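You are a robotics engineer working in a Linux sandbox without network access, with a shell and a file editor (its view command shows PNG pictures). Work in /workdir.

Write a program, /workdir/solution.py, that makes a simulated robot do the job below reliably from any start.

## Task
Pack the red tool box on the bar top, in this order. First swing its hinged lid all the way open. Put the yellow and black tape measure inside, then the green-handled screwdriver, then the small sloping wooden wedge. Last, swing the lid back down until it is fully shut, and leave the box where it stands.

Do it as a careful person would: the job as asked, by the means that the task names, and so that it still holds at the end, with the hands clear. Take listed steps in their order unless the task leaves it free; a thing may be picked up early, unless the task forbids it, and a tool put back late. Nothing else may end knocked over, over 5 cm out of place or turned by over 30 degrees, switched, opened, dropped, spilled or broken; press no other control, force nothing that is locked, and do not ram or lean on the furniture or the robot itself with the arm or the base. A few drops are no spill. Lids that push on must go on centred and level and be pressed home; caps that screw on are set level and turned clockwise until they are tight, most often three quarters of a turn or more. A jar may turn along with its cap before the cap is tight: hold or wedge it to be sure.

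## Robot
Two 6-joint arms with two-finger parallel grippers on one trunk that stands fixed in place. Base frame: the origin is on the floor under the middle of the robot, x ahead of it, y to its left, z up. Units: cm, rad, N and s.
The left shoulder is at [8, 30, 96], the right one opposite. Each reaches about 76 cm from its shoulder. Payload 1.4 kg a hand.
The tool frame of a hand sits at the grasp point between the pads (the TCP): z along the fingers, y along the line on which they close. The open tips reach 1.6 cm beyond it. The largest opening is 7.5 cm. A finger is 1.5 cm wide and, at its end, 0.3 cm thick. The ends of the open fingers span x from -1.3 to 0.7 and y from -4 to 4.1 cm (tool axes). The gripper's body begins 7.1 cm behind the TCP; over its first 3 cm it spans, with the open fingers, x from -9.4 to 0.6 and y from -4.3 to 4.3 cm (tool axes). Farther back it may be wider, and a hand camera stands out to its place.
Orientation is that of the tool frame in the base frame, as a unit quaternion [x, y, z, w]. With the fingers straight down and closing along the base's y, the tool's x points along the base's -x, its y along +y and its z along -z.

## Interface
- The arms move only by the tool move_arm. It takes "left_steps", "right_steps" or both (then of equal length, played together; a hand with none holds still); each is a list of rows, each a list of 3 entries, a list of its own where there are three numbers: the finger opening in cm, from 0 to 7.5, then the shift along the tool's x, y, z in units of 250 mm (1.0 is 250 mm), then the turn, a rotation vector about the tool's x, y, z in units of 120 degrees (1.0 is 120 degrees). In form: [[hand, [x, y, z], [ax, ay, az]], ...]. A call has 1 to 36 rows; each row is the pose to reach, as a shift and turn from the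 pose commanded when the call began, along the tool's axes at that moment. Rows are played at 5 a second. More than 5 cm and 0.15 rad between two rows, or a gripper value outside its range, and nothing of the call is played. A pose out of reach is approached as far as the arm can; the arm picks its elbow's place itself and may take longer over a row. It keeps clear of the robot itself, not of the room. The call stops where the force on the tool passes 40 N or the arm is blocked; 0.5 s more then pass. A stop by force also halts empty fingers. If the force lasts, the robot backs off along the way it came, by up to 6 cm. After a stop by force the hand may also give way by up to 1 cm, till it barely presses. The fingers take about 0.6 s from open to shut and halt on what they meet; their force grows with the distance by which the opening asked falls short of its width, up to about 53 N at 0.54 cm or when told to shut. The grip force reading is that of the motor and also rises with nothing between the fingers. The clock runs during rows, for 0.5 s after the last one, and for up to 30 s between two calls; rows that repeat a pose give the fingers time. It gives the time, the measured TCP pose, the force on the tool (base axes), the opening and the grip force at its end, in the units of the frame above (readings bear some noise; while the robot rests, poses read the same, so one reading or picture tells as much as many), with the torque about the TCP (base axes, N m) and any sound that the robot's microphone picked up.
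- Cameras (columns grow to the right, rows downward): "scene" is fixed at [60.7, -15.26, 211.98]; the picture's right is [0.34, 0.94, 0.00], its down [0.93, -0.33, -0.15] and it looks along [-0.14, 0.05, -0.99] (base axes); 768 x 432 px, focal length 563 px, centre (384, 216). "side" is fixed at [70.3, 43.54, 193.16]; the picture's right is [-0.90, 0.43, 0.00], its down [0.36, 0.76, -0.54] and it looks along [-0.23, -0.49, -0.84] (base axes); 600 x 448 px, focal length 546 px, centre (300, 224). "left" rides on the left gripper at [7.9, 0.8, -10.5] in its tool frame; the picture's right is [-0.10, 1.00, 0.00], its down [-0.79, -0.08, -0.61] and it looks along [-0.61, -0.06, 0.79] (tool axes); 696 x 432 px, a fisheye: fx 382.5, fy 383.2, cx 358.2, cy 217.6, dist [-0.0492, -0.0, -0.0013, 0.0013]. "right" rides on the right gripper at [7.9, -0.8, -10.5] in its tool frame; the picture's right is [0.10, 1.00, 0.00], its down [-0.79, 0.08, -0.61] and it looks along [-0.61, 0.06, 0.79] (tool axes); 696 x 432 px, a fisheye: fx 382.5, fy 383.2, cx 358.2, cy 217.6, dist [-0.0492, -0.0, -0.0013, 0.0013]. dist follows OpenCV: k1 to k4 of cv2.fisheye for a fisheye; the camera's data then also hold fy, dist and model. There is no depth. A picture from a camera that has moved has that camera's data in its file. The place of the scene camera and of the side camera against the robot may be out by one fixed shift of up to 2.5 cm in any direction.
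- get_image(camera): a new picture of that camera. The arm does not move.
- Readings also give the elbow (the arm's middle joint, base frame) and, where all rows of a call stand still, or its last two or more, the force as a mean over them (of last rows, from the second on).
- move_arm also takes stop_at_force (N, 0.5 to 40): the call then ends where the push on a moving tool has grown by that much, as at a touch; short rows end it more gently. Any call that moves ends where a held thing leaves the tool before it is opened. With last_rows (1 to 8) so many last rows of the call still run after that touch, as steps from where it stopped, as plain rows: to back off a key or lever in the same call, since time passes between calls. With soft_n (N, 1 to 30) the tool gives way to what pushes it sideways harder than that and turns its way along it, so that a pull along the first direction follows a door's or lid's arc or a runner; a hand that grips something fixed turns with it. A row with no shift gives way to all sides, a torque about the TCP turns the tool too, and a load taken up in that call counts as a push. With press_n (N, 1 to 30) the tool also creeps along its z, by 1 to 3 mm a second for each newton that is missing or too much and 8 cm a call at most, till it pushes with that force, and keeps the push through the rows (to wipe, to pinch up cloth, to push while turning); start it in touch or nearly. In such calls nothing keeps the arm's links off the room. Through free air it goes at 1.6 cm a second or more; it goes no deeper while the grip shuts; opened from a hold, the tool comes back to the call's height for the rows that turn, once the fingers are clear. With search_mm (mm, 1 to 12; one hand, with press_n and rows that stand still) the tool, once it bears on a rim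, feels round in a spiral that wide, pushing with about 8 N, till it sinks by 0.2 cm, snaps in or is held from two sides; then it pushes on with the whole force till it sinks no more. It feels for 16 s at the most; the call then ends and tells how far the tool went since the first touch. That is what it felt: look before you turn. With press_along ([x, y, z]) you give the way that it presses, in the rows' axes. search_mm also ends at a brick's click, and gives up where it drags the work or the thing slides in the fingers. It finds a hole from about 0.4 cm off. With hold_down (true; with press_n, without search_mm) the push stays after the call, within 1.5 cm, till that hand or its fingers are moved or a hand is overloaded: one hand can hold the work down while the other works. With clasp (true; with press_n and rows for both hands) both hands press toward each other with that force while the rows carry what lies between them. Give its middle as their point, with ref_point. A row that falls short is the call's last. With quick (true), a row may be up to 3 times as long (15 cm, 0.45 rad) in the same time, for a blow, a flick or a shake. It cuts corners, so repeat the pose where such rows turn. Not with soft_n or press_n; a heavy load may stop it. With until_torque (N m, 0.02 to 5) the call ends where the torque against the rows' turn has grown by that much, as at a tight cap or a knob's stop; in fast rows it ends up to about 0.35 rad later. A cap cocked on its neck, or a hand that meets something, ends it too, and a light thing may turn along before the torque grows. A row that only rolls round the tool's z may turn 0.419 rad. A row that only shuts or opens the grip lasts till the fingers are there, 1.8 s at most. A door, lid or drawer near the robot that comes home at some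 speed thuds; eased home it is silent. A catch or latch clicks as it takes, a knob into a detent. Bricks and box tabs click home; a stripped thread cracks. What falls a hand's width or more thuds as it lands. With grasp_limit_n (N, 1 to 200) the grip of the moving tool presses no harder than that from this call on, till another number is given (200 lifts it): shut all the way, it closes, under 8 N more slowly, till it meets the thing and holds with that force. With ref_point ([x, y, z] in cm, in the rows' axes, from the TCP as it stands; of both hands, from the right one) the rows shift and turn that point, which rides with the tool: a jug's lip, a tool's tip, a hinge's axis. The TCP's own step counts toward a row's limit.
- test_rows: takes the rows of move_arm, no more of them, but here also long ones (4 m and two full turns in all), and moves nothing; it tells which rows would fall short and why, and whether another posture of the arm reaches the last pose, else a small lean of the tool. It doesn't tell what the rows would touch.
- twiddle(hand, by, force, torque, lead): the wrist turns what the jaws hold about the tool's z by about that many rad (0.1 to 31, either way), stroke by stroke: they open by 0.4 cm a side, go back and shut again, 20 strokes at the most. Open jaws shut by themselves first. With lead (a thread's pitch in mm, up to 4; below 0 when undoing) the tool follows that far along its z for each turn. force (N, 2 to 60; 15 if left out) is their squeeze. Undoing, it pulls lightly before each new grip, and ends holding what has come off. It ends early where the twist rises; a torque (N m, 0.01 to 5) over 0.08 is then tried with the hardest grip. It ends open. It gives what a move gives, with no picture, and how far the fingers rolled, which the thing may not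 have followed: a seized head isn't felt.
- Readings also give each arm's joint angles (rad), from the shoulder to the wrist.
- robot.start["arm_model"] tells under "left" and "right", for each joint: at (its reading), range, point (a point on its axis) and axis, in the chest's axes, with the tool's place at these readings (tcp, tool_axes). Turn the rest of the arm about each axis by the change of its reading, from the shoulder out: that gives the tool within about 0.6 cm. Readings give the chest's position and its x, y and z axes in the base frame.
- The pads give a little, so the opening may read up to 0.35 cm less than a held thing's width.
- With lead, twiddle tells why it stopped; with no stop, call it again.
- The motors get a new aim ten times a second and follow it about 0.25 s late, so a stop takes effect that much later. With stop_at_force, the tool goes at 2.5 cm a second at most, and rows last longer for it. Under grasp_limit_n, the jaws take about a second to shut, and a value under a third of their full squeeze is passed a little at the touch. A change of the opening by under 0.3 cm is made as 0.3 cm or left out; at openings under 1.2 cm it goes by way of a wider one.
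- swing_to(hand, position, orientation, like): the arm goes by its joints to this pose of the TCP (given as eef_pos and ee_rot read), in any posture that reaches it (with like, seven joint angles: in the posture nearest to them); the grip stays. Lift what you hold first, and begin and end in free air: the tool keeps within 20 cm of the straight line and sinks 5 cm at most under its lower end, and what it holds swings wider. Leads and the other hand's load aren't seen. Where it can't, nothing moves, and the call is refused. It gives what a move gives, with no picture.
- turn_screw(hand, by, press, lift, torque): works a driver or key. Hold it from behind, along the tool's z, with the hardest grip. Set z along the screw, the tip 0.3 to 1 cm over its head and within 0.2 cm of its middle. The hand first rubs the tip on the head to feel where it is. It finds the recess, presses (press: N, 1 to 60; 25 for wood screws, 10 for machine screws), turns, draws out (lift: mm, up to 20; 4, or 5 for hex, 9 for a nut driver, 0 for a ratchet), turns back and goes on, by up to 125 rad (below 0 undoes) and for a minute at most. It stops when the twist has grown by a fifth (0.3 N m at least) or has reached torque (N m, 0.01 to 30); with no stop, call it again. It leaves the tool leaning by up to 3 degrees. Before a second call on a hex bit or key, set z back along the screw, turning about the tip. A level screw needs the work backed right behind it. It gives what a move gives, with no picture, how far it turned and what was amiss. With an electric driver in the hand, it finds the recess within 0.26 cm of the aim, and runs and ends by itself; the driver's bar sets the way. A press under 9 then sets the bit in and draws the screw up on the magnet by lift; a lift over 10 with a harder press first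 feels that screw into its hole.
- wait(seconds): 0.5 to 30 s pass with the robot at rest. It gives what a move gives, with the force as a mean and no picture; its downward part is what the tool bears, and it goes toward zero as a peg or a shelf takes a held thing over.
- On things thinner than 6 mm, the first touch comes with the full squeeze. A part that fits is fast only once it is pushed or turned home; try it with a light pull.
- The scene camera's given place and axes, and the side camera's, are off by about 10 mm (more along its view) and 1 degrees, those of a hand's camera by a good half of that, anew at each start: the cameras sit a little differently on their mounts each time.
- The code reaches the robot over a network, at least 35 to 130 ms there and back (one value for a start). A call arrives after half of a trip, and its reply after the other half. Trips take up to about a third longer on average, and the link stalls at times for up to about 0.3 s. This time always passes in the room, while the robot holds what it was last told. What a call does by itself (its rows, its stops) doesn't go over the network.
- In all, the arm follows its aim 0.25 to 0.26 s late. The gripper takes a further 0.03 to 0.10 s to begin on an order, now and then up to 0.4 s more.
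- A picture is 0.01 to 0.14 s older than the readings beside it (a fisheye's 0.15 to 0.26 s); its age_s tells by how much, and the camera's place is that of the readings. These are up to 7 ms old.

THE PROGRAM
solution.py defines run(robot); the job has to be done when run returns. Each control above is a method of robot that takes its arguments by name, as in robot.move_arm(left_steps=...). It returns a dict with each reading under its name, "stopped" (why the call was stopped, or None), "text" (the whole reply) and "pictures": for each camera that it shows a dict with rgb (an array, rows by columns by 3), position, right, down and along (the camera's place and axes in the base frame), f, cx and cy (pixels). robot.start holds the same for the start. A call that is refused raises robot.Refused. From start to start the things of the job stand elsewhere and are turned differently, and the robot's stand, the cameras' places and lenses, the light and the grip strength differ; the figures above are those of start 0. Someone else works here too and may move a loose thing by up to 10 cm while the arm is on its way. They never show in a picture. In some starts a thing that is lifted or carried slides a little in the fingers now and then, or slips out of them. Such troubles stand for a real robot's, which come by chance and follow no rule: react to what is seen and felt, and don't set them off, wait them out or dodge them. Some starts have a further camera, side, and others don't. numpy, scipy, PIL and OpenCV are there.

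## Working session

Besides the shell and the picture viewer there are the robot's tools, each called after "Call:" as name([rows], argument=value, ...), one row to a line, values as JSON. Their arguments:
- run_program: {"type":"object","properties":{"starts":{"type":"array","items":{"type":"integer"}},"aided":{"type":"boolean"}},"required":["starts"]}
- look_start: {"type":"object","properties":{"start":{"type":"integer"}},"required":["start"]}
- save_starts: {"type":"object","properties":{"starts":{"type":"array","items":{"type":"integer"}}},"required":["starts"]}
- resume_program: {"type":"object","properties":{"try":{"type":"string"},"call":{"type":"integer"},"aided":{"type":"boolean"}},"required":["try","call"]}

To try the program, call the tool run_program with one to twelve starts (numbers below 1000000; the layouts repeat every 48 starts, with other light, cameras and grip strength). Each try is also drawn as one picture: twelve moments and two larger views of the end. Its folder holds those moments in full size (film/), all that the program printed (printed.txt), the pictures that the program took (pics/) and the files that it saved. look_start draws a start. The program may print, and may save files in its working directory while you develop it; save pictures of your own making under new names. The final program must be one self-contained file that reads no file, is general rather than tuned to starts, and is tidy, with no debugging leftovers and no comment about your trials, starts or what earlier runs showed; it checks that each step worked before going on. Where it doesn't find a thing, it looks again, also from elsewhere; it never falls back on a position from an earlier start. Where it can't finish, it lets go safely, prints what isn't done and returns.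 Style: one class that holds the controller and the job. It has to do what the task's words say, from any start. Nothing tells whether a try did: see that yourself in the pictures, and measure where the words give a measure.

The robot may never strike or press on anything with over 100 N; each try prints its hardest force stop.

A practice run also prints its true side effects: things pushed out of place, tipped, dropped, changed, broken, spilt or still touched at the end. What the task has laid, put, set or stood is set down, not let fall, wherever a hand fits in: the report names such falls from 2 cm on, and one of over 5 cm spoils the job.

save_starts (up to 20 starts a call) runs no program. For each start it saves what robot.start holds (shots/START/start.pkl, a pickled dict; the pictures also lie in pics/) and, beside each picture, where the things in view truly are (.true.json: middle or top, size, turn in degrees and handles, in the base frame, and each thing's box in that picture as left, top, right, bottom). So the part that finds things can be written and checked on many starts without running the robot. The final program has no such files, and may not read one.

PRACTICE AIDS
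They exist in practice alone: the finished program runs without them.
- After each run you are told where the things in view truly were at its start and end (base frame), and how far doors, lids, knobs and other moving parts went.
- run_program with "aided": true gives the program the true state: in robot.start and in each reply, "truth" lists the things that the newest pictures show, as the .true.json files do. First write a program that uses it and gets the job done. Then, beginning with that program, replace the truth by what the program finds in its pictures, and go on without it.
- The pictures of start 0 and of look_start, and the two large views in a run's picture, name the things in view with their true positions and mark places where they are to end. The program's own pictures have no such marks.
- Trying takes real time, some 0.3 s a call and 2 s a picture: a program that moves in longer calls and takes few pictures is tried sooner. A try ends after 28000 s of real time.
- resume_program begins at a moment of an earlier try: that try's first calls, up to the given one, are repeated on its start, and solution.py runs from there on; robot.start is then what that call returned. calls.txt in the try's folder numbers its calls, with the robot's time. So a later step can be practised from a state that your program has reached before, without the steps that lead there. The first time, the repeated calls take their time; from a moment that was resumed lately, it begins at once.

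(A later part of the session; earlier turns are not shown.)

```bash
cd /workdir && ./dg.py 028 2>&1 | cut -c1-260 | head -150
```

```text
028_start100001 open: a-0.23 
  tape: +21 Ldirect3.3 +22 +23 F:pick +24 Ldirect4.9 +25 +26 H26( None/None) H26( None/None) H26( None/None) -27 -28 -29 in 
  scre: +30 Rdirect3.1 +31 +32 H32( None/None) H32( None/None) H32( None/None) -33 -34 -35 +36 
  wedg: -37 +38 Ldirect4.4 +39 +40 H40( None/None) H40( None/None) H40( None/None) -41 -42 -43 +44 
  shut: a0.12 a0.76 !!['heard: click']
028_start110010 open: a0.29 
  tape: +21 Ldrag-90[-16.89 -18.39]10.8 +22 +23 Lstage3.9 +24 +25 H25( None/None) H25( None/None) H25( None/None) +26 Ldirect0.8 +27 +28 +29 +30 H30( None/None) H30( None/None) H30( None/None) -31 -32 -33 -34 -35 in 
  scre: +36 Ldirect3.9 +37 +38 H38( None/None) H38( None/None) H38( None/None) -39 -40 -41 -42 +43 
  wedg: +44 Ldirect1.9 +45 +46 H46( None/None) H46( None/None) H46( None/None) -47 in 
  shut: a0.19 a0.89 !!['heard: click']
028_start200002 open: a0.09 
  tape: +21 Ldirect5.0 +22 +23 +24 F:pick +25 Lstage5.1 +26 +27 H27( None/None) H27( None/None) H27( None/None) +28 Ldirect3.3 +29 +30 +31 +32 F:pick +33 Ldirect5.6 +34 +35 H35( None/None) H35( None/None) H35( None/None) -36 in 
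  scre: +37 Rdirect3.4 +38 +39 H39( None/None) H39( None/None) H39( None/None) -40 -41 -42 +43 
  wedg: +44 Rdirect3.3 +45 +46 F:slide F:pick +47 Ldirect4.4 +48 +49 H49( None/None) H49( None/None) H49( None/None) -50 -51 -52 +53 
  shut: a0.75 a0.86 !!['heard: click']
028_start300003 open: a-0.63 
  tape: +21 Lstage4.4 +22 +23 +24 H24( None/None) H24( None/None) H24( None/None) +25 Rdirect2.2 +26 +27 +28 +29 H29( None/None) H29( None/None) H29( None/None) -30 -31 -32 -33 in 
  scre: +34 Rdirect8.0 +35 +36 H36( None/None) H36( None/None) H36( None/None) -37 -38 -39 +40 
  wedg: +41 Rdirect5.6 +42 +43 H43( None/None) H43( None/None) H43( None/None) -44 in 
  shut: a0.70 a0.68 !!['heard: click']
028_start400004 open: a0.25 
  tape: +21 Lstage2.4 +22 +23 +24 H24( None/None) H24( None/None) H24( None/None) +25 Rdirect0.4 +26 +27 F:pick +28 Rdirect2.4 +29 +30 +31 H31( None/None) H31( None/None) H31( None/None) -32 -33 in 
  scre: +34 Rdirect0.7 +35 +36 H36( None/None) H36( None/None) H36( None/None) -37 -38 in 
  wedg: +39 Rdirect0.4 +40 +41 H41( None/None) H41( None/None) H41( None/None) -42 -43 in 
  shut: a0.38 a0.53 !!['heard: click']
028_start500005 open: a0.27 
  tape: +21 Ldirect1.1 +22 +23 +24 H24( None/None) H24( None/None) H24( None/None) -25 -26 -27 in 
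  scre: +28 Rdirect2.5 +29 +30 H30( None/None) H30( None/None) H30( None/None) -31 -32 -33 -34 in 
  wedg: +35 Ldirect1.3 +36 +37 H37( None/None) H37( None/None) H37( None/None) -38 in 
  shut: a0.12 a0.59 !!['heard: click']
028_start600006 open: a0.25 
  tape: +21 Ldirect2.1 +22 +23 +24 +25 +26 F:pick +27 Ldirect4.4 +28 +29 +30 +31 H31( None/None) H31( None/None) H31( None/None) -32 -33 -34 in 
  scre: +35 Rdirect1.4 +36 +37 H37( None/None) H37( None/None) H37( None/None) -38 -39 -40 +41 
  wedg: +42 Rdirect1.1 +43 +44 H44( None/None) H44( None/None) H44( None/None) -45 -46 -47 +48 
  shut: a0.95 a0.63 !!['heard: click']
028_start700007 open: a0.11 
  tape: +21 Ldirect0.3 +22 +23 +24 +25 +26 H26( None/None) H26( None/None) H26( None/None) -27 -28 -29 in 
  scre: +30 Rdirect5.8 +31 +32 H32( None/None) H32( None/None) H32( None/None) -33 -34 -35 +36 
  wedg: +37 Ldirect0.2 +38 +39 H39( None/None) H39( None/None) H39( None/None) -40 -41 -42 +43 
  shut: a0.23 a0.44 !!['heard: click']
028_start800008 open: a0.02 
  tape: +21 Ldirect0.4 +22 +23 H23( None/None) H23( None/None) H23( None/None) -24 -25 -26 -27 -28 in 
  scre: -29 -30 +31 Rstage4.3 +32 +33 H33( None/None) H33( None/None) H33( None/None) +34 Ldirect1.2 +35 +36 H36( None/None) F:travel H36( None/None) F:travel H36( None/None) F:travel H36( None/None) F:travel H36( None/None) F:travel H36( None/None) F:travel H
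  wedg: -47 +48 Ldirect2.3 +49 +50 H50( None/None) H50( None/None) H50( None/None) -51 -52 -53 -54 +55 
  shut: a0.52 a0.72 !!['heard: click']
028_start900009 open: a-0.41 
  tape: +21 Lstage4.3 +22 +23 +24 H24( None/None) H24( None/None) H24( None/None) +25 Rdirect1.7 +26 +27 +28 H28( None/None) H28( None/None) H28( None/None) -29 -30 -31 -32 -33 in 
  scre: +34 Rdirect4.9 +35 +36 H36( None/None) H36( None/None) H36( None/None) -37 -38 -39 -40 -41 in 
  wedg: +42 Rstage4.6 +43 +44 H44( None/None) H44( None/None) H44( None/None) +45 Rdirect1.9 +46 +47 H47( None/None) H47( None/None) H47( None/None) +48 
  shut: a0.63 a0.47 !!['heard: click']
```

```bash
cd /workdir && ls; ls -d */028* 2>/dev/null; wc -l src/*.py solution.py
```

```text
build.sh
dev
dg.py
ll.sh
mkresume.py
old
pics
runs
shots
solution.py
src
start0
tr.sh
runs/028_start100001
runs/028_start110010
runs/028_start200002
runs/028_start300003
runs/028_start400004
runs/028_start500005
runs/028_start600006
runs/028_start700007
runs/028_start800008
runs/028_start900009
   100 src/a2_fit.py
    14 src/a3_colour.py
   249 src/a_head.py
   100 src/b_model.py
   281 src/c_motion.py
   230 src/d_see.py
   100 src/e_survey.py
   166 src/f_lid.py
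   230 src/g_plan.py
   156 src/h_job.py
    40 src/x_collect.py
   146 src/z_debug.py
    46 src/zz_resume.py
  1772 solution.py
  3630 total
```

```bash
cd /workdir && cat src/a_head.py src/a2_fit.py src/a3_colour.py | cut -c1-400
```

```text
"""Packs the tool box: opens the lid, puts in tape measure, screwdriver and wedge, shuts the lid.

Lengths are in cm.  Poses are 4 x 4 matrices in the base frame; most helpers also take stacks of them.
The box frame has its origin under the middle of the box, x along the hinge and y toward the lid's lip.
"""
from types import SimpleNamespace as Record

import cv2
import numpy as np
from numpy import radians
from numpy.linalg import inv, norm
from scipy.optimize import least_squares
from scipy.spatial import ConvexHull
from scipy.spatial.transform import Rotation

# ---------------------------------------------------------------- geometry


def turn(axis, angle):
    """Rotation about the x (0), y (1) or z (2) axis."""
    angle = np.asarray(angle, float)
    pose = np.tile(np.eye(4), angle.shape + (1, 1))
    i, j = (axis + 1) % 3, (axis + 2) % 3
    pose[..., i, i] = pose[..., j, j] = np.cos(angle)
    pose[..., j, i] = np.sin(angle)
    pose[..., i, j] = -np.sin(angle)
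    return pose


def shift(*offset):
    """Translation, given as one vector or as x, y and z."""
    offset = np.asarray(offset[0]) if len(offset) == 1 else np.stack(np.broadcast_arrays(*offset), -1)
    pose = np.tile(np.eye(4), offset.shape[:-1] + (1, 1))
    pose[..., :3, 3] = offset
    return pose


def twist(vector):
    """Pose from a shift and a rotation vector."""
    vector = np.asarray(vector, float)
    pose = shift(vector[..., :3])
    pose[..., :3, :3] = Rotation.from_rotvec(vector[..., 3:6]).as_matrix()
    return pose


def untwist(pose):
    return np.concatenate([pose[..., :3, 3], Rotation.from_matrix(pose[..., :3, :3]).as_rotvec()], -1)


def aim(heading, tilt, roll=0):
    """Tool orientation: fingers tilted from straight down toward a heading, then rolled (degrees)."""
    return turn(2, radians(heading)) @ turn(1, np.pi - radians(tilt)) @ turn(2, radians(roll))


def carry(pose, points):
    """Points given in a pose's frame, in the frame outside it."""
    origin = pose[..., None, :3, 3] if pose.ndim > 2 else pose[:3, 3]
    return np.asarray(points, float) @ np.swapaxes(pose[..., :3, :3], -1, -2) + origin


def between(first, last, count):
    """Poses evenly along the straight way from one pose to another, without the first."""
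    return first @ twist(np.linspace(0, 1, count + 1)[1:, None] * untwist(inv(first) @ last))


def unit(vector):
    return vector / (norm(vector, axis=-1, keepdims=True) + 1e-12)


def grid(*axes):
    """All combinations of the values on the axes, one to a row."""
    return np.stack([axis.ravel() for axis in np.meshgrid(*axes, indexing="ij")], -1).astype(float)


def bound(pose, balls):
    """The block (pose, half sizes) around balls given as rows of x, y, z, radius."""
    low, high = (balls[:, :3] - balls[:, 3:]).min(0), (balls[:, :3] + balls[:, 3:]).max(0)
    return pose @ shift((low + high) / 2), (high - low) / 2


def distance(points, pose, half):
    """Signed distance from points to a block."""
    over = abs(carry(inv(pose), points)) - half
    deepest = np.maximum(np.maximum(over[..., 0], over[..., 1]), over[..., 2])
    over = np.maximum(over, 0)
    return np.sqrt(np.einsum("...i,...i", over, over)) + np.minimum(deepest, 0)


def climb(random, rate, samples, spread, rounds, keep=None, brood=12):
    """Improves rows of parameters, or the best few of them, by ever smaller random changes; the best come first.

    rate gives the costs of rows, and spread is the size of the first changes.  Returns the rows and their costs."""
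    costs = rate(samples)
    order = np.argsort(costs)[:keep]
    values, costs, strides = samples[order], costs[order], 0 * samples[order]
    for size in np.geomspace(1, 0.1, rounds):
        boldness, momentum = random.uniform(0, 1.4, (2, brood, len(values), 1))
        tries = values + size * boldness * spread * random.normal(size=(brood, *values.shape)) + momentum * strides
        rated = rate(tries.reshape(-1, values.shape[1])).reshape(brood, -1)
        strides = (tries[rated.argmin(0), np.arange(len(values))] - values) * (rated.min(0) < costs)[:, None]
        values, costs = values + strides, np.minimum(costs, rated.min(0))
    return values[np.argsort(costs)], np.sort(costs)


def short(value, enough):
    """By how much a value falls short."""
    return np.maximum(enough - value, 0)


# ---------------------------------------------------------------- the arms

LOWEST = np.array([-2.583, -1.536, 0.035, -1.536, 0.035, -2.059])
HIGHEST = np.array([3.019, 2.059, 3.054, 1.536, 3.107, 2.059])
FREE_LOW = LOWEST + [0.05, 0.05, 0.52, 0.05, 0.2, 0.05]      # short of a stretched elbow or a folded wrist
FREE_HIGH = HIGHEST - [0.05, 0.05, 0.1, 0.05, 0.2, 0.05]
FRICTION = np.array([4, 10, 5, 6, 6, 5]) * 1e-3              # rad by which each joint trails its command
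STIFFNESS = np.array([80, 80, 80, 10, 10, 10]) * 100         # N cm per rad
MOST_BIAS = np.array([0.03, 0.05, 0.05, 0.14, 0.14, 0.06])   # rad that a command may add against sag
WIDE = 7.5                                                   # the largest opening
TIP = 1.6                                                    # from the TCP to the fingertips


def chain(side, q):
    """Frames of upper arm, forearm, wrist and tool; side is 1 for the right arm and -1 for the left."""
    upper = shift(6, -30 * side, 96) @ turn(2, side * q[..., 0]) @ shift(2, 0, 0) @ turn(1, q[..., 1])
    fore = upper @ shift(0, 0, 26.4) @ turn(1, q[..., 2] - np.pi / 2)
    wrist = fore @ shift(24.5, 0, 6) @ turn(1, q[..., 3])
    flange = wrist @ shift(7.4, 0, 0) @ turn(2, side * (np.pi / 2 - q[..., 4])) @ turn(0, side * q[..., 5])
    return upper, fore, wrist, flange @ (shift(16.63, 0, -4.4) @ turn(1, np.pi / 2))


def unchain(side, tool):
    """Joint angles that give a tool pose; the farther it is out of reach, the more the elbow overstretches."""
    centre = tool[..., :3, 3] - 16.63 * tool[..., :3, 2] - 4.4 * tool[..., :3, 0] - [6, -30 * side, 96]
    yaw = np.arctan2(centre[..., 1], centre[..., 0])
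    flange = turn(2, -yaw) @ tool @ turn(1, -np.pi / 2)
    swing = np.arcsin(np.clip(flange[..., 1, 0], -1, 1))
    pitch = np.arctan2(-flange[..., 2, 0], flange[..., 0, 0])
    rest = turn(2, -swing) @ turn(1, -pitch) @ flange
    out = np.hypot(centre[..., 0], centre[..., 1]) - 2 - 7.4 * np.cos(pitch)
    up = centre[..., 2] + 7.4 * np.sin(pitch)
    upper, fore = 26.4, np.hypot(24.5, 6)
    cosine = (out ** 2 + up ** 2 - upper ** 2 - fore ** 2) / (2 * upper * fore)
    bend = np.arccos(np.clip(cosine, -1, 1))
    shoulder = np.arctan2(out, up) - np.arctan2(fore * np.sin(bend), upper + fore * np.cos(bend))
    elbow = bend + np.arctan2(6, 24.5)
    return np.stack([side * yaw, shoulder, elbow - np.maximum(cosine - 1, 0), pitch - shoulder - elbow + np.pi / 2,
                     np.pi / 2 - side * swing, side * np.arctan2(rest[..., 2, 1], rest[..., 1, 1])], -1)


def arm_balls(opening):
    """The arm's bulk as (link, balls); the last two entries are the fingers and their ends."""
    def pair(*balls):
        return [[x, way * (opening / 2 + y), z, radius] for x, y, z, radius in balls for way in (1, -1)]

    parts = [(0, [[0, 0, z, 4] for z in (12, 19, 26.4)]),
             (1, [[x, 0, 6, 3.4] for x in (4, 9, 14, 19, 24.5)]),
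             (2, [[3, 0, 3, 3.2], [7.4, 0, 6.3, 4]]),
             (3, [[-4.4, 0, z, 3.2] for z in (-11, -15, -19)]),
             (3, [[8.8, 0, -11.7, 2]] + [[x, 0, -12, 1] for x in (0.5, 3, 5.5)]),
             (3, [[x, y, -8.3, 1.5] for x in (-0.7, -4.4, -8.1) for y in (-3.3, 0, 3.3)]),
             (3, pair((-0.5, 0.6, -4, 1.1), (-0.6, 0.9, -6, 1.2), (-3.2, 0.7, -4.3, 1.2), (-5.8, 0.9, -5.8, 1.1),
                      (-8.4, 0.9, -6.6, 1))),
             (3, pair((0.35, 0.15, 1.25, 0.35), (-0.4, 0.15, 1.25, 0.35), (-0.2, 0.2, -0.3, 0.8), (-0.7, 0.4, -2, 1.1)))]
    return [(link, np.array(balls, float)) for link, balls in parts]


# ---------------------------------------------------------------- pictures


def camera_pose(picture):
    axes = np.array([picture["right"], picture["down"], picture["along"]], float).T
    return twist(np.r_[picture["position"], Rotation.from_matrix(axes).as_rotvec()])


def fisheye(picture, angle):
    """Distance from the picture's middle, in focal lengths, of a ray at this angle from the axis."""
    return angle * (1 + sum(k * angle ** (2 * i + 2) for i, k in enumerate(picture["dist"])))


def rays(picture, pixels):
    """Directions, in the camera's frame, in which pixels look."""
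    flat = (np.asarray(pixels) + 0.5 - [picture["cx"], picture["cy"]]) / [picture["f"], picture.get("fy", picture["f"])]
    radius = norm(flat, axis=-1, keepdims=True)
    angle = np.arctan(radius)
    if picture.get("model") == "fisheye":
        table = np.linspace(0, 1.6, 400)
        angle = np.interp(radius, fisheye(picture, table), table)
    return np.concatenate([unit(flat) * np.sin(angle), np.cos(angle)], -1)


def project(picture, points):
    """Pixels at which points in the camera's frame appear."""
    angle = np.minimum(np.arctan2(norm(points[..., :2], axis=-1, keepdims=True), points[..., 2:]), 1.5)
    radius = fisheye(picture, angle) if picture.get("model") == "fisheye" else np.tan(angle)
    return (unit(points[..., :2]) * radius * [picture["f"], picture.get("fy", picture["f"])]
            + [picture["cx"] - 0.5, picture["cy"] - 0.5])


def solid(points):
    """The convex body around points: its corners, faces, and edges with the two faces that meet there."""
    hull = ConvexHull(points, qhull_options="QJ Pp")
    edges = np.array([(face, other, *np.delete(hull.simplices[face], k))
                      for face, others in enumerate(hull.neighbors) for k, other in enumerate(others) if face < other])
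    return Record(corners=hull.points, faces=hull.equations, planes=np.unique(hull.equations.round(3), axis=0),
                  sides=edges[:, :2], edges=hull.points[edges[:, 2:]])


def rim(body, pose):
    """The edges of a body's silhouette, in its own frame, when it has this pose in a camera's frame."""
    facing = body.faces @ inv(pose)[:, 3] > 0
    return body.edges[facing[body.sides[:, 0]] != facing[body.sides[:, 1]]]


def paint(picture, body, pose, margin=0):
    """The mask that a body with this pose in the camera's frame covers, with so many more pixels on each side."""
    mask = np.zeros(np.add(picture["rgb"].shape[:2], 2 * margin), "u1")
    middle = project(picture, carry(pose, body.corners.mean(0)))
    for first, last in carry(pose, rim(body, pose)):
        fan = np.vstack([project(picture, np.linspace(first, last, 2 + int(norm(last - first) / 2))), middle]) + margin
        cv2.fillPoly(mask, [(np.clip(fan, -4000, 4000) * 16).astype("i4")], 1, shift=4)
    return mask > 0


def sample(image, pixels):
    """An image's values at pixels; beyond its border, those on the border."""
    pixels = np.clip(pixels.round(), 0, np.array(image.shape[::-1]) - 1).astype(int)
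    return image[pixels[..., 1], pixels[..., 0]]


def nearness(body, poses, directions):
    """One over the distance at which rays meet a body, for a stack of its poses in the camera's frame; else 0."""
    planes = body.planes @ inv(poses)
    slopes, front = -planes[..., :3] / planes[..., 3:], planes[..., 3:] > 0
    directions = np.c_[directions, np.ones(len(directions))].T.astype("f4")
    entries = (np.concatenate([slopes * front, ~front], -1).astype("f4") @ directions).min(-2)
    exits = (np.concatenate([slopes * ~front, 0 * front], -1).astype("f4") @ directions).max(-2)
    return entries * (entries > exits)


def swell(mask, pixels):
    return cv2.distanceTransform((~mask).astype("u1"), cv2.DIST_L2, 5) < pixels + 0.5


def opened(mask, pixels):
    """A mask without its specks and thin lines."""
    return cv2.morphologyEx(mask.astype("u1"), cv2.MORPH_OPEN, np.ones((pixels, pixels))) > 0


def outline(picture, mask, hidden, most=200):
    """Rays along a mask's border, each set on the sharpest change of colour, and the outward normals there."""
    contours = cv2.findContours(mask.astype("u1"), cv2.RETR_LIST, cv2.CHAIN_APPROX_NONE)[0]
    pixels = np.vstack([np.zeros((0, 2), int)] + [contour[:, 0] for contour in contours if len(contour) > 12])
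    pixels = pixels[~hidden[pixels[:, 1], pixels[:, 0]]]
    pixels = pixels[::1 + len(pixels) // most]
    if not len(pixels):
        return Record(rays=np.zeros((0, 3)), normals=np.zeros((0, 3)), focal=picture["f"])
    slopes = np.gradient(cv2.GaussianBlur(mask.astype("f4"), (0, 0), 1.6))
    out = -unit(np.stack([slope[pixels[:, 1], pixels[:, 0]] for slope in slopes[::-1]], -1))
    steps = np.arange(-2.5, 3.6, 0.5)
    probes = (pixels[:, None] + out[:, None] * steps[:, None]).astype("f4")
    profiles = cv2.remap(cv2.GaussianBlur(picture["rgb"].astype("f4"), (0, 0), 0.7), probes, None, cv2.INTER_LINEAR)
    change = norm(profiles[:, 2:] - profiles[:, :-2], axis=-1)
    change = np.maximum(change - 0.6 * change.max(1, keepdims=True), 0) + 1e-9
    pixels = pixels + out * (change @ steps[1:-1] / change.sum(1))[:, None]
    directions = rays(picture, pixels)
    normals = unit(np.cross(rays(picture, pixels + out[:, ::-1] * [-1, 1]), directions))
    return Record(rays=directions, normals=normals, focal=picture["f"])


def graze(body, pose, border):
    """By how many pixels a border's rays pass outside a body, the points they pass and the normals there."""
    ends = carry(pose, rim(body, pose))
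    if not len(ends):
        return np.full(len(border.rays), 1e3), border.rays, border.normals
    planes = unit(np.cross(ends[:, 0], ends[:, 1]))
    planes *= -np.sign(planes @ carry(pose, body.corners.mean(0)))[:, None]
    gaps = np.where(border.normals @ planes.T > 0.6, border.rays @ planes.T, -1)
    planes, (first, last) = planes[gaps.argmax(1)], ends[gaps.argmax(1)].transpose(1, 0, 2)
    along = np.cross(border.rays, planes)
    share = (first * along).sum(1) / (((first - last) * along).sum(1) + 1e-12)
    points = first + np.clip(share, 0, 1)[:, None] * (last - first)
    beyond = np.maximum(abs((unit(points) * along).sum(1)) - 0.02, 0)
    return np.copysign(np.hypot(gaps.max(1), beyond), gaps.max(1)) * border.focal, points, planes


def misfit(bodies, pose, border):
    """The same for whichever of several bodies each ray passes most closely."""
    gaps, points, planes = map(np.array, zip(*[graze(body, pose, border) for body in bodies]))
    nearest = abs(gaps).argmin(0), np.arange(len(border.rays))
    return gaps[nearest], points[nearest], planes[nearest]


def fit(place, spread, parts, coarse, rounds=14, start=None):
    """Parameters that lay bodies on borders, and how firmly the borders fix them.

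    parts holds (bodies, border); place gives their poses in the camera's frame for a stack of parameters.
    spread is the parameters' likely size, and coarse the misfit in pixels that is likely at first."""
    values = np.zeros(len(spread)) if start is None else np.array(start)
    nudges = 1e-4 * np.vstack([np.zeros(len(spread)), np.eye(len(spread))])
    prior = np.diag(np.power(spread, -2.0))
    for scale in np.maximum(np.geomspace(coarse, 0.8, rounds), 1.5):
        firmness, pull = 0 * prior, prior @ values
        for (bodies, border), poses in zip(parts, place(values + nudges)):
            gaps, points, planes = misfit(bodies, poses[0], border)
            moves = (carry(poses[1:] @ inv(poses[0]), points) - points) / 1e-4
            slopes = -(moves * planes).sum(-1) / norm(points, axis=1) * border.focal
            weighed = slopes * (0.25 / scale ** 2 / (1 + (gaps / scale) ** 2) ** 2)
            firmness, pull = firmness + weighed @ slopes.T, pull + weighed @ gaps
        values = values - np.linalg.solve(firmness + prior, pull)
    return values, firmness


def agreement(parts, poses, within=2.0):
    """The share of the borders' rays that graze their bodies."""
    gaps = np.concatenate([misfit(bodies, pose, border)[0] for (bodies, border), pose in zip(parts, poses)])
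    return (abs(gaps) < within).sum() / (len(gaps) + 5)


def blobs(mask, smallest):
    """The connected parts of a mask that have at least so many pixels, the largest first."""
    count, labels, stats, _ = cv2.connectedComponentsWithStats(mask.astype("u1"))
    order = sorted(range(1, count), key=lambda k: -stats[k, 4])
    return [labels == k for k in order[:8] if stats[k, 4] >= smallest]


def filled(mask):
    """A mask without its holes."""
    contours = cv2.findContours(mask.astype("u1"), cv2.RETR_EXTERNAL, cv2.CHAIN_APPROX_SIMPLE)[0]
    return cv2.drawContours(np.zeros(mask.shape, "u1"), contours, -1, 1, cv2.FILLED) > 0


def fingertips(grey, expected):
    """The pixels of the two fingertips' inner corners near where they are expected; nan where one isn't clear."""
    found = np.full((2, 2), np.nan)
    for k, (column, row) in enumerate(expected.astype(int)):
        window = cv2.resize(grey[row - 45:row + 60, column - 45:column + 45], None, fx=4, fy=4)
        dark, light = np.percentile(window[-60:], 10), np.percentile(window[:240], 60)
        labels = cv2.connectedComponents((window < (dark + light) / 2).astype("u1"))[1]
        finger = labels == 1 + np.bincount(labels[-1], minlength=2)[1:].argmax()
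        top = finger.any(1).argmax()
        widths = finger[top + 24:top + 80].sum(1)
        if light - dark > 60 and 4 < top < 330 and 15 < widths.min() and widths.max() < 130:
            rows = finger[top + 24:top + 64]
            inner = rows.argmax(1) if column == int(expected[:, 0].max()) else 360 - rows[:, ::-1].argmax(1)
            found[k] = column - 45.5 + inner.mean() / 4, row - 45.5 + top / 4
    return found


def colours(picture):
    """Masks of the colours that tell the things apart, judged against the picture's pale parts."""
    image = cv2.GaussianBlur(picture["rgb"].astype("f4"), (0, 0), 0.7)
    sample = image[::4, ::4].reshape(-1, 3)
    pale = np.median(np.vstack([sample[sample.min(1) > np.maximum(0.75 * sample.max(1), 130)], [[210] * 3] * 200]), 0)
    red, green, blue = (image / pale).transpose(2, 0, 1)
    total = red + green + 0.2
    lid = red - green - 1.5 * np.maximum(green - blue, 0) - 0.5 * np.maximum(blue - green - 0.07, 0) > 0.12 * total
    return Record(lid=lid, dark=(np.maximum(red, green) < 0.42) & ~lid,
                  green=green - np.maximum(red, blue) > 0.09 * total,
                  yellow=(green - blue > 0.2 * total) & (abs(red - green) < 0.38 * (green - blue)),
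                  wood=(red - blue > 0.105 * total) & (red - green > 0.22 * (green - blue)) & ~lid & (red > 0.25))
```

```bash
cd /workdir && cat src/b_model.py src/c_motion.py
```

```text
# ---------------------------------------------------------------- the box and the things


def rounded(length, width, radius, height):
    """Points round a rectangle of these half sizes with round corners."""
    arc = np.linspace(0, np.pi / 2, 5)
    corner = np.c_[length - radius * (1 - np.cos(arc)), width - radius * (1 - np.sin(arc)), np.full(5, height)]
    return np.vstack([corner * signs for signs in grid((1, -1), (1, -1), (1,))])


def turned(count, *rings):
    """Points on circles about the z axis, each given as radius and height."""
    arc = np.linspace(0, 2 * np.pi, count, endpoint=False)
    return np.array([(radius * np.cos(a), radius * np.sin(a), height) for radius, height in rings for a in arc])


def beads(points, radius):
    return np.c_[points, np.full(len(points), radius)]


TOP = 89.5                       # height of the bar top
FLOOR = 0.4                      # of the box's floor over it
RIM = 12.4
HINGE = np.array([0, -10.6, RIM])
AJAR, FULLY_OPEN = 16, 105       # degrees; when it is ajar, one hand passes the lid to the other
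PRESS = 5                        # N with which the fingertips bear on a thing to drag it
LID_MOMENT, LID_BALANCE = 72, 67     # N cm of its weight about the hinge at most, and degrees at which it has none
LID = solid(np.vstack([rounded(20.3, 10.45, 1.65, 12.6)] + [
    rounded(20.3 - inset, 10.45 - inset, 1.65 - 0.6 * inset, 16.87 + 1.22 * np.sin(arc))
    for arc in np.linspace(0, np.pi / 2, 5) for inset in [0.29 + 1.76 * (1 - np.cos(arc))]]))
BODY = solid(np.vstack([rounded(20.25, 10.43, 1.6, RIM), rounded(19.56, 9.85, 1.6, 0.35), rounded(19.16, 9.45, 1.2, 0)]))
PLAIN_GRASPS = grid(range(-55, 56, 11), (0, 1), (0,), (0,), (0,))
CUBE = solid(grid((-1, 1), (-1, 1), (-1, 1)))
MOUTH = solid(grid((-19, 19), (-9, 9), (RIM - 0.1, RIM)))
WALLS = [((0, 10.2, 6.2), (20.3, 0.7, 6.2)), ((0, -10, 6.2), (20.3, 0.5, 6.2)),
         ((19.7, 0, 6.2), (0.6, 10.4, 6.2)), ((-19.7, 0, 6.2), (0.6, 10.4, 6.2))]
LID_BLOCKS = [((0, 0.2, 15.3), (20.3, 10.7, 2.8)), ((0, 0, 19.6), (7.5, 1.5, 1.8))]
FINGER = [solid([(0.7, 0, 1.6), (0.7, 0.25, 1.6), (-0.3, 0, 1.6), (0.7, 0.75, -1), (-2, 0, -2), (0.7, 0, -3)]),
          solid([(0.7, 0, -1), (0.7, 0.75, -1), (-2, 0, -2), (0.7, 2.5, -5.2), (0.7, 2.5, -7), (0.7, 0, -7),
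                 (-9.4, 0, -6.5), (-9.4, 2, -6.5)])]


def swung(angle):
    """The lid's pose in the box frame when it is open by so many degrees."""
    return shift(HINGE) @ turn(0, radians(angle)) @ shift(-HINGE)


def new_things():
    """The things to pack, in their order, each about its centre of mass.

    bright and dark: its bodies of its own colour, and black ones; area: the most cm2 of that colour that can show;
    rests: its ways to lie, the usual one first; blocks: its bulk; spare: blocks that the fingers keep off;
    grips: point, leeway along x, closing axis, width, and degrees by which the fingers may be askew."""
    case = np.vstack([turned(16, (radius, -1.55), (radius, 1.55), (radius - 0.6, -2.2), (radius - 0.6, 2.2)) + [x, y, 0]
                      for x, y, radius in ((1.95, 1.02, 2.28), (2.03, -1.39, 2.21), (-2.2, -1.81, 1.84), (-2.39, 1.99, 1.69))])
    tape = Record(name="tape measure", colour="yellow", area=32, pass_mark=0.67, weight=2.0, tippy=(2, 2), corners=case,
                  bright=[solid(turned(24, (3.07, 2.24), (3.07, 2.27))), solid(grid((2.7, 3.08), (-3.6, 3.6), (-1.84, 2.26))),
                          solid(grid((2.7, 3.08), (-3.6, 3.6), (2.07, 2.27))), solid(grid((4.1, 5.3), (0.7, 1.8), (-0.6, 0.6)))],
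                  dark=[solid(case), solid(turned(24, (1.92, 2.4), (1.92, 2.44)))],
                  balls=beads(grid((-2.7, 0, 2.9), (-2.2, 0, 2.2), (-0.8, 0.8)), 1.4),
                  rests=[np.eye(4)] + [turn(axis, way * np.pi / 2) for axis in (0, 1) for way in (1, -1)],
                  grips=[((0, 0, 0.4), 0.4, (0, 1, 0), 7.1, 0), ((0, 0, 0), 1, (0, 0, 1), 4.4, 10)],
                  blocks=[((0.1, 0, 0), (4.1, 3.6, 2.2))], spare=[((4.7, -1.2, 0), (0.6, 3.2, 0.8))])
    handle = turned(12, (1.3, -7.5), (1.3, 0.9), (0.64, 2.55))[:, ::-1]
    driver = Record(name="screwdriver", colour="green", area=26, pass_mark=0.8, weight=0.9, tippy=(0.3, 1), bright=[solid(handle)], dark=[],
                    corners=np.vstack([handle, turned(4, (0.3, 14.5))[:, ::-1]]),
                    balls=np.vstack([beads(grid((-6.3, -4, -1.7, 0.6), (0,), (0,)), 1.3),
                                     beads(grid(np.arange(3.1, 15, 1.85), (0,), (0,)), 0.4)]),
                    rests=[np.eye(4)], grips=[((-2.7, 0, 0), 2.5, (0, 1, 0), 2.6, 34)],
                    blocks=[((-2.5, 0, 0), (5, 1.3, 1.3)), ((8.5, 0, 0), (6, 0.3, 0.3))], spare=[])
    prism = np.array([(x, y, z) for x, z in ((-7.33, -1.67), (3.67, -1.67), (3.67, 3.33)) for y in (-1.8, 1.8)])
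    slope = np.arctan2(5, 11)
    wedge = Record(name="wedge", colour="wood", area=52, pass_mark=0.82, weight=0.6, tippy=(1.5, 1), bright=[solid(prism)], dark=[], corners=prism,
                   balls=beads([(x, y, z) for x, z in ((-6.8, -1.2), (-3.4, -1.2), (0, -1.2), (3.2, -1.2), (3.2, 0.8),
                                                       (3.2, 2.8), (0, 1.2), (-3.4, -0.4)) for y in (-1.3, 1.3)], 0.5),
                   rests=[np.eye(4), turn(0, np.pi / 2), turn(0, -np.pi / 2), turn(1, np.pi + slope), turn(1, np.pi / 2)],
                   grips=[((0.6, 0, 0), 1, (0, 1, 0), 3.6, 16),
                          ((0, 0, 0), 1, (-np.sin(slope / 2), 0, np.cos(slope / 2)), 3.2, 8)],
                   blocks=[((0.9, 0, 0.8), (2.8, 1.8, 2.5)), ((-4.6, 0, -0.5), (2.8, 1.8, 1.2))], spare=[])
    for thing in (tape, driver, wedge):
        thing.pose, thing.carried, thing.packed, thing.spike = None, False, False, None
    driver.spike = grid(np.linspace(3.5, 13, 12), (0,), (0,))
    return [tape, driver, wedge]


def lowest(pose, thing):
    """The height of a thing's lowest point."""
    return (pose[..., 2, :3] @ thing.corners.T).min(-1) + pose[..., 2, 3]


def apart(thing, first, second):
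    """The farthest that a point of a thing goes from one pose to another."""
    return norm(carry(first, thing.corners) - carry(second, thing.corners), axis=1).max()


def level(pose):
    """The upright pose on the bar top that is nearest to a pose."""
    return shift(*pose[:2, 3], TOP) @ turn(2, np.arctan2(pose[1, 0], pose[0, 0]))


class Packer:
    """Controls both arms and does the job."""

    def __init__(self, robot):
        self.robot = robot
        self.random = np.random.default_rng(0)
        self.left, self.right = self.arms = [self.new_arm("left", -1), self.new_arm("right", 1)]
        self.note(robot.start)
        for arm in self.arms:
            arm.lens = robot.start["pictures"][arm.name]
            arm.mount = arm.stated_mount = inv(self.tool(arm)) @ camera_pose(arm.lens)
        self.box = None
        self.lid = 0.0
        self.deeper = 0.0
        self.things = new_things()
        self.fixed = {name: None for name in robot.start["pictures"] if name not in ("left", "right")}

    @staticmethod
    def new_arm(name, side):
        return Record(name=name, side=side, offsets=np.zeros(6), base=np.zeros(3), opening=WIDE, held=None,
                      force=np.zeros(3), views=[], brightest=0)

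    # ------------------------------------------------------------ where the arms are

    def note(self, reply):
        for arm in self.arms:
            arm.q = np.delete(reply[arm.name + "_joint angles"], 2)
            arm.width = reply[arm.name + "_gripper_width"]

    def links(self, arm, q):
        return [shift(arm.base) @ frame for frame in chain(arm.side, q + arm.offsets)]

    def tool(self, arm, q=None):
        return self.links(arm, arm.q if q is None else q)[3]

    def joints(self, arm, pose):
        return unchain(arm.side, shift(-arm.base) @ pose) - arm.offsets

    @staticmethod
    def slack(arm, q):
        """How far joint angles are from the ends of their ranges; negative if they are beyond.

        The elbow's last part counts for less, as it gains little reach."""
        room = np.minimum(q + np.minimum(arm.offsets, 0) - FREE_LOW, FREE_HIGH - q - np.maximum(arm.offsets, 0))
        return np.minimum(room.min(-1), np.maximum(0.42 * (q[..., 2] - FREE_LOW[2]), 0))

    def blocks(self, arm):
        """What an arm has to keep clear of, as (name, pose, half sizes)."""
        other = self.right if arm is self.left else self.left
        frames = self.links(other, other.q)
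        blocks = [("trunk", shift(-2, 0, 130), (5, 5, 45))]
        for link, balls in arm_balls(other.opening):
            blocks.append(("arm", *bound(frames[link], balls + [0, 0, 0, 1.5])))
        if self.box is not None:
            blocks += [("box", self.box @ shift(middle), half) for middle, half in WALLS]
            blocks += [("lid", self.box @ swung(self.lid) @ shift(middle), half) for middle, half in LID_BLOCKS]
        for thing in self.things:
            if thing.pose is not None and thing is not arm.held:
                blocks += [("packed" if thing.packed else thing.name, thing.pose @ shift(middle), half)
                           for middle, half in thing.blocks + thing.spare]
        return blocks

    def room(self, arm, q, opening=None, load=None, touch=(), ignore=()):
        """Clearances at a stack of joint angles: of everything, and of fingertips and load from the top alone.

        load is a thing with its poses in the hand; the fingers may meet the blocks named in touch."""
        frames = self.links(arm, q)
        parts = arm_balls(arm.opening if opening is None else opening)
        if load or arm.held:
            thing, in_hand = load or (arm.held, arm.held.in_hand)
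            frames.append(frames[3] @ in_hand)
            parts.append((4, thing.balls))
        starts = np.cumsum([0] + [len(balls) for _, balls in parts])
        hand, fingers, ends = starts[3], starts[6], starts[7]
        points = np.concatenate([carry(frames[link], balls[:, :3]) for link, balls in parts], 1)
        radii = np.concatenate([balls[:, 3] for _, balls in parts])
        heights = points[..., 2] - radii - TOP
        own = distance(points[:, hand:], frames[0] @ shift(0, 0, 8), (4, 4.5, 20)) - radii[hand:]
        clear = np.minimum(heights[:, :ends].min(1), own.min(1))
        middles, spans = points.mean(0), radii + norm(points - points.mean(0), axis=-1).max(0)
        for name, pose, half in self.blocks(arm):
            near = (distance(middles, pose, half) - spans < 6) & (name not in ignore)
            near[fingers:] &= name not in touch
            if near.any():
                gaps = (distance(points[:, near], pose, half) - radii[near]).min(1)
                clear = np.minimum(clear, 1 + 2 * gaps if name == "packed" else gaps)
        return np.minimum(clear, 6), heights[:, ends:].min(1)

    # ------------------------------------------------------------ moving

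    def restart(self, arm):
        """Makes the pose where the arm is its commanded one, so that rows count from a known pose."""
        pose = chain(arm.side, np.clip(arm.q, LOWEST + 0.02, HIGHEST - 0.02))[3]
        try:
            self.note(self.robot.swing_to(hand=arm.name, position=pose[:3, 3].tolist(),
                                          orientation=Rotation.from_matrix(pose[:3, :3]).as_quat().tolist(),
                                          like=np.insert(arm.q, 2, 0).tolist()))
        except self.robot.Refused:
            pass
        arm.sent, arm.goal, arm.command = pose, arm.q, unchain(arm.side, pose)
        arm.bias, arm.way = np.zeros(6), np.zeros(6)

    def play(self, arm, path, pace=4.0, forces=None, rest=1):
        """Moves through a list of joint angles, by at most pace cm a row; tells whether nothing stopped it.

        The commands lead the angles by the joints' friction, by the sag learned so far, and by their give under
        the forces that the TCP is to bear; the last of these forces is kept up afterwards."""
        path = np.atleast_2d(path)
        forces = np.broadcast_to(arm.force if forces is None else forces, (len(path), 3))
        places = self.tool(arm, path[:, None] + 1e-4 * np.eye(7)[:, 1:])[..., :3, 3]
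        loads = np.einsum("njk,nk->nj", places[:, 1:] - places[:, :1], forces) / 1e-4 / STIFFNESS
        arm.force = forces[-1]
        leads = []
        for before, after in zip(np.vstack([arm.goal, path[:-1]]), path):
            arm.way = np.where(abs(after - before) > 1e-3, np.sign(after - before), arm.way)
            leads.append(FRICTION * arm.way)
        commands = np.vstack([arm.command, np.clip(path + leads + arm.bias + loads, LOWEST + 0.01, HIGHEST - 0.01)])
        commands[:, 2] = np.maximum(commands[:, 2], 0.35)
        fine = np.vstack([commands[0]] + [np.linspace(a, b, 2 + int(abs(b - a).max() / 0.03))[1:]
                                          for a, b in zip(commands, commands[1:])])
        poses = chain(arm.side, fine)[3]
        steps = untwist(inv(poses[:-1]) @ poses[1:])
        efforts = np.r_[0, np.cumsum(np.max([norm(steps[:, :3], axis=1) / pace + 1e-9,
                                             norm(steps[:, 3:], axis=1) / min(0.135, 0.05 * pace),
                                             abs(np.diff(fine, axis=0)).max(1) / 0.15], 0))]
        count = int(np.ceil(efforts[-1]))
        speeds = np.minimum(1, 0.4 * np.minimum(np.arange(count + 2) + 1, count + 2 - np.arange(count + 2)))
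        marks = np.cumsum(speeds if count > 1 else [1.0])
        rows = np.stack([np.interp(marks / marks[-1] * efforts[-1], efforts, joint) for joint in fine.T], -1)
        poses = chain(arm.side, np.vstack([rows] + [rows[-1]] * rest))[3]
        for chunk in np.array_split(poses, int(np.ceil(len(poses) / 36))):
            steps = untwist(inv(arm.sent) @ chunk)
            reply = self.robot.move_arm(**{arm.name + "_steps": [
                [float(arm.opening), (step[:3] / 25).tolist(), (step[3:] / radians(120)).tolist()] for step in steps]})
            self.note(reply)
            arm.sent = chunk[-1]
            if reply["stopped"] or any("out of reach" in key for key in reply):
                self.restart(arm)
                return False
        arm.goal, arm.command = path[-1], commands[-1]
        return True

    def settle(self, arm, within=0.2, tries=5):
        """Corrects the command until the TCP is within so many cm (along each tool axis) of its goal."""
        for _ in range(tries):
            miss = untwist(inv(self.tool(arm)) @ self.tool(arm, arm.goal))
            if (abs(miss[:3]) < within).all() and norm(miss[3:]) < 0.03:
                return True
            error = arm.goal - arm.q
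            error[abs(error) < [0.0012, 0.002, 0.002, 0.003, 0.003, 0.005]] = 0
            arm.bias = np.clip(arm.bias + np.where(error * arm.way < 0, 0.4, 0.9) * error, -MOST_BIAS, MOST_BIAS)
            arm.way = np.where(error == 0, arm.way, np.sign(error))
            if not self.play(arm, arm.goal, rest=0):
                break
        return False

    def grip(self, arm, opening, gently=False):
        for step in [(arm.width + opening) / 2, opening] if gently and abs(opening - arm.width) > 0.85 else [opening]:
            arm.opening = step
            self.play(arm, arm.goal, rest=3)

    def line(self, arm, first, last):
        """Joint angles along the straight way between two poses, or None if the arm can't follow it."""
        step = untwist(inv(first) @ last)
        q = self.joints(arm, between(first, last, 1 + int(norm(step[:3]) + 12 * norm(step[3:]))))
        return q if self.slack(arm, q).min() > -0.04 else None

    def slide(self, arm, pose, pace=1.5, forces=None):
        path = self.line(arm, self.tool(arm, arm.goal), pose)
        return path is not None and self.play(arm, path, pace, forces)

    def shaft(self, arm, pose, rise, opening):
        """Joint angles that lead from a pose up by so many cm, at first in the fingers' plane; or None."""
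        shares = np.linspace(0, 1, 11)[:, None]

        def ways(values):
            bends = (values[:, None, :6] * shares + values[:, None, 6:] * shares ** 2).reshape(-1, 6)
            bends[:, 2] = np.tile(rise * shares[:, 0], len(values))
            return shift(pose[:3, 3]) @ twist(bends) @ shift(-pose[:3, 3]) @ pose

        def rate(values):
            poses = ways(values)
            q = self.joints(arm, poses)
            clear, heights = self.room(arm, q, opening)
            aside = untwist(inv(pose) @ poses).reshape(len(values), -1, 6)[:, int(np.ceil(25 / rise))]
            costs = self.tightness(self.slack(arm, q), clear, heights - min(heights[0], 0)).reshape(len(values), -1)
            return costs.mean(1) + costs.max(1) + norm(aside * [0.1, 2, 0, 6, 1, 6], axis=1) + 0.1 * norm(values / spread, axis=1)

        spread = np.tile([2, 2, 1, 0.1, 0.1, 0.1], 2) * rise / 8
        samples = spread * self.random.normal(size=(300, 12)) * np.linspace(0, 1.5, 300)[:, None]
        q = self.joints(arm, ways(climb(self.random, rate, samples, 0.6 * spread, 14, 4)[0][:1]))
        clear = self.room(arm, q, opening)[0]
        return q if self.slack(arm, q).min() > -0.03 and clear.min() > min(0.6, clear[0] - 0.2) else None

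    def rise(self, arm, height, forces=None):
        """Takes the hand up from where it is; tells whether it got there."""
        path = self.shaft(arm, self.tool(arm, arm.goal), height, arm.width)
        return path is not None and self.play(arm, path, 1.2, forces, rest=2)

    @staticmethod
    def tightness(slack, clear, heights):
        """A cost for having little to spare in the joints' ranges and in room; it soars where they fail."""
        return (5 * short(slack, 0.12) + 0.4 * short(clear, 2.8) ** 2
                + 150 * short(slack, 0.02) + 10 * short(clear, 1) + 10 * short(heights, -0.3))

    def route(self, arm, goal, margin=3.5):
        """A smooth way to the goal's joint angles that keeps clear of everything, or None.

        What is held stays low and over the bar top."""
        def curve(knots, count):
            t = np.linspace(0, 1, count)[:, None]
            return ([1, 4, 6, 4, 1] * t ** np.arange(5) * (1 - t) ** np.arange(4, -1, -1)) @ knots

        def rate(paths):
            flat = paths.reshape(-1, 6)
            clear = np.minimum(*self.room(arm, flat)).reshape(paths.shape[:2])
            places = self.tool(arm, flat)[:, :3, 3].reshape(len(paths), -1, 3)
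            strides = norm(np.diff(places, axis=1), axis=-1) + 10 * norm(np.diff(paths, axis=1), axis=-1)
            strain = np.maximum(margin - clear, 0) ** 2 + 100 * np.maximum(-self.slack(arm, paths), 0)
            if arm.held:
                strain += np.maximum(self.edge() + 5 - places[..., 0], 0) + 0.03 * (places[..., 2] - TOP)
            return (strides * (1 + strain[:, 1:] + strain[:, :-1])).sum(1), clear.min(1)

        straight = np.linspace(arm.goal, goal, 5)
        ends = rate(straight[None, [0, 4]])[1][0]
        needed = min(2.0, 0.7 * ends, ends - 0.3)
        if not arm.held and rate(curve(straight, 40)[None])[1][0] > min(margin, ends - 0.05):
            return curve(straight, 40)
        for boldness in (0.25, 0.5, 0.8):
            best, mean, spread = straight, straight, boldness * np.array([0, 1, 1, 1, 0])[:, None] * np.ones(6)
            for _ in range(14):
                knots = np.concatenate([[best], mean + spread * self.random.normal(size=(60, 5, 6))])
                elite = knots[np.argsort(rate(curve(knots, 20))[0])[:8]]
                best, mean, spread = elite[0], elite.mean(0), 0.5 * spread + 0.5 * elite.std(0)
            path = curve(best, 80)
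            if rate(path[None])[1][0] > needed and self.slack(arm, path[8:-8]).min() > -0.045:
                return path
        return None

    def travel(self, arm, goal, margin=3.5):
        path = self.route(arm, goal, margin) if self.slack(arm, goal) > -0.04 else None
        return path is not None and self.play(arm, path, 2.5 if arm.held else 4.0, rest=2)

    def park(self, arm):
        """Draws the arm back to its side, from where its camera overlooks that part of the top."""
        goal = self.joints(arm, shift(29, -35 * arm.side, 111) @ aim(0, 27))
        if abs(goal - arm.goal).max() > 0.1:
            self.travel(arm, goal)
            arm.bias = np.zeros(6)
        if arm.opening < WIDE:
            self.grip(arm, WIDE)

    def edge(self):
        """The top reaches at least as near to the robot as the box that stands on it."""
        return carry(self.box, BODY.corners)[:, 0].min()

    def viewpoints(self, arm, points, reach, margin=3.5, steep=20):
        """Joint angles from which the hand's camera sees points from about that far, with their merits."""
        count = 4000
        middle = points.mean(0)
        bearing = np.degrees(np.arctan2(middle[1] + 30 * arm.side, middle[0] - 6))
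        heading, dip, roll = self.random.uniform([bearing - 60, steep, -80], [bearing + 60, 85, 80], (count, 3)).T
        cameras = (shift(middle) @ aim(heading, 90 - dip, roll + 90) @ turn(0, -0.25)
                   @ shift(self.random.uniform(0.8, 1.25, (count, 1)) * reach * [0, np.sin(0.25), -np.cos(0.25)]))
        q = self.joints(arm, cameras @ inv(arm.mount))
        possible = self.slack(arm, q) > 0.05
        if possible.any():
            possible[possible] = np.minimum(*self.room(arm, q[possible])) > margin
        q, cameras = q[possible], cameras[possible]
        return q, cameras, ~sample(swell(self.blind(arm), 12), project(arm.lens, carry(inv(cameras), points)))

    def blind(self, arm):
        """The pixels of a hand's camera that show nothing of the room: fingers, gripper and borders."""
        mask = np.ones(arm.lens["rgb"].shape[:2], bool)
        mask[3:-70, 3:-3] = False
        mask |= rays(arm.lens, np.indices(mask.shape)[::-1].transpose(1, 2, 0))[..., 2] < np.cos(1.0)
        for way in (1, -1):
            for part in FINGER:
                mask |= paint(arm.lens, part, inv(arm.mount) @ np.diag([1.0, way, 1, 1]) @ shift(0, arm.width / 2, 0))
        return mask
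```

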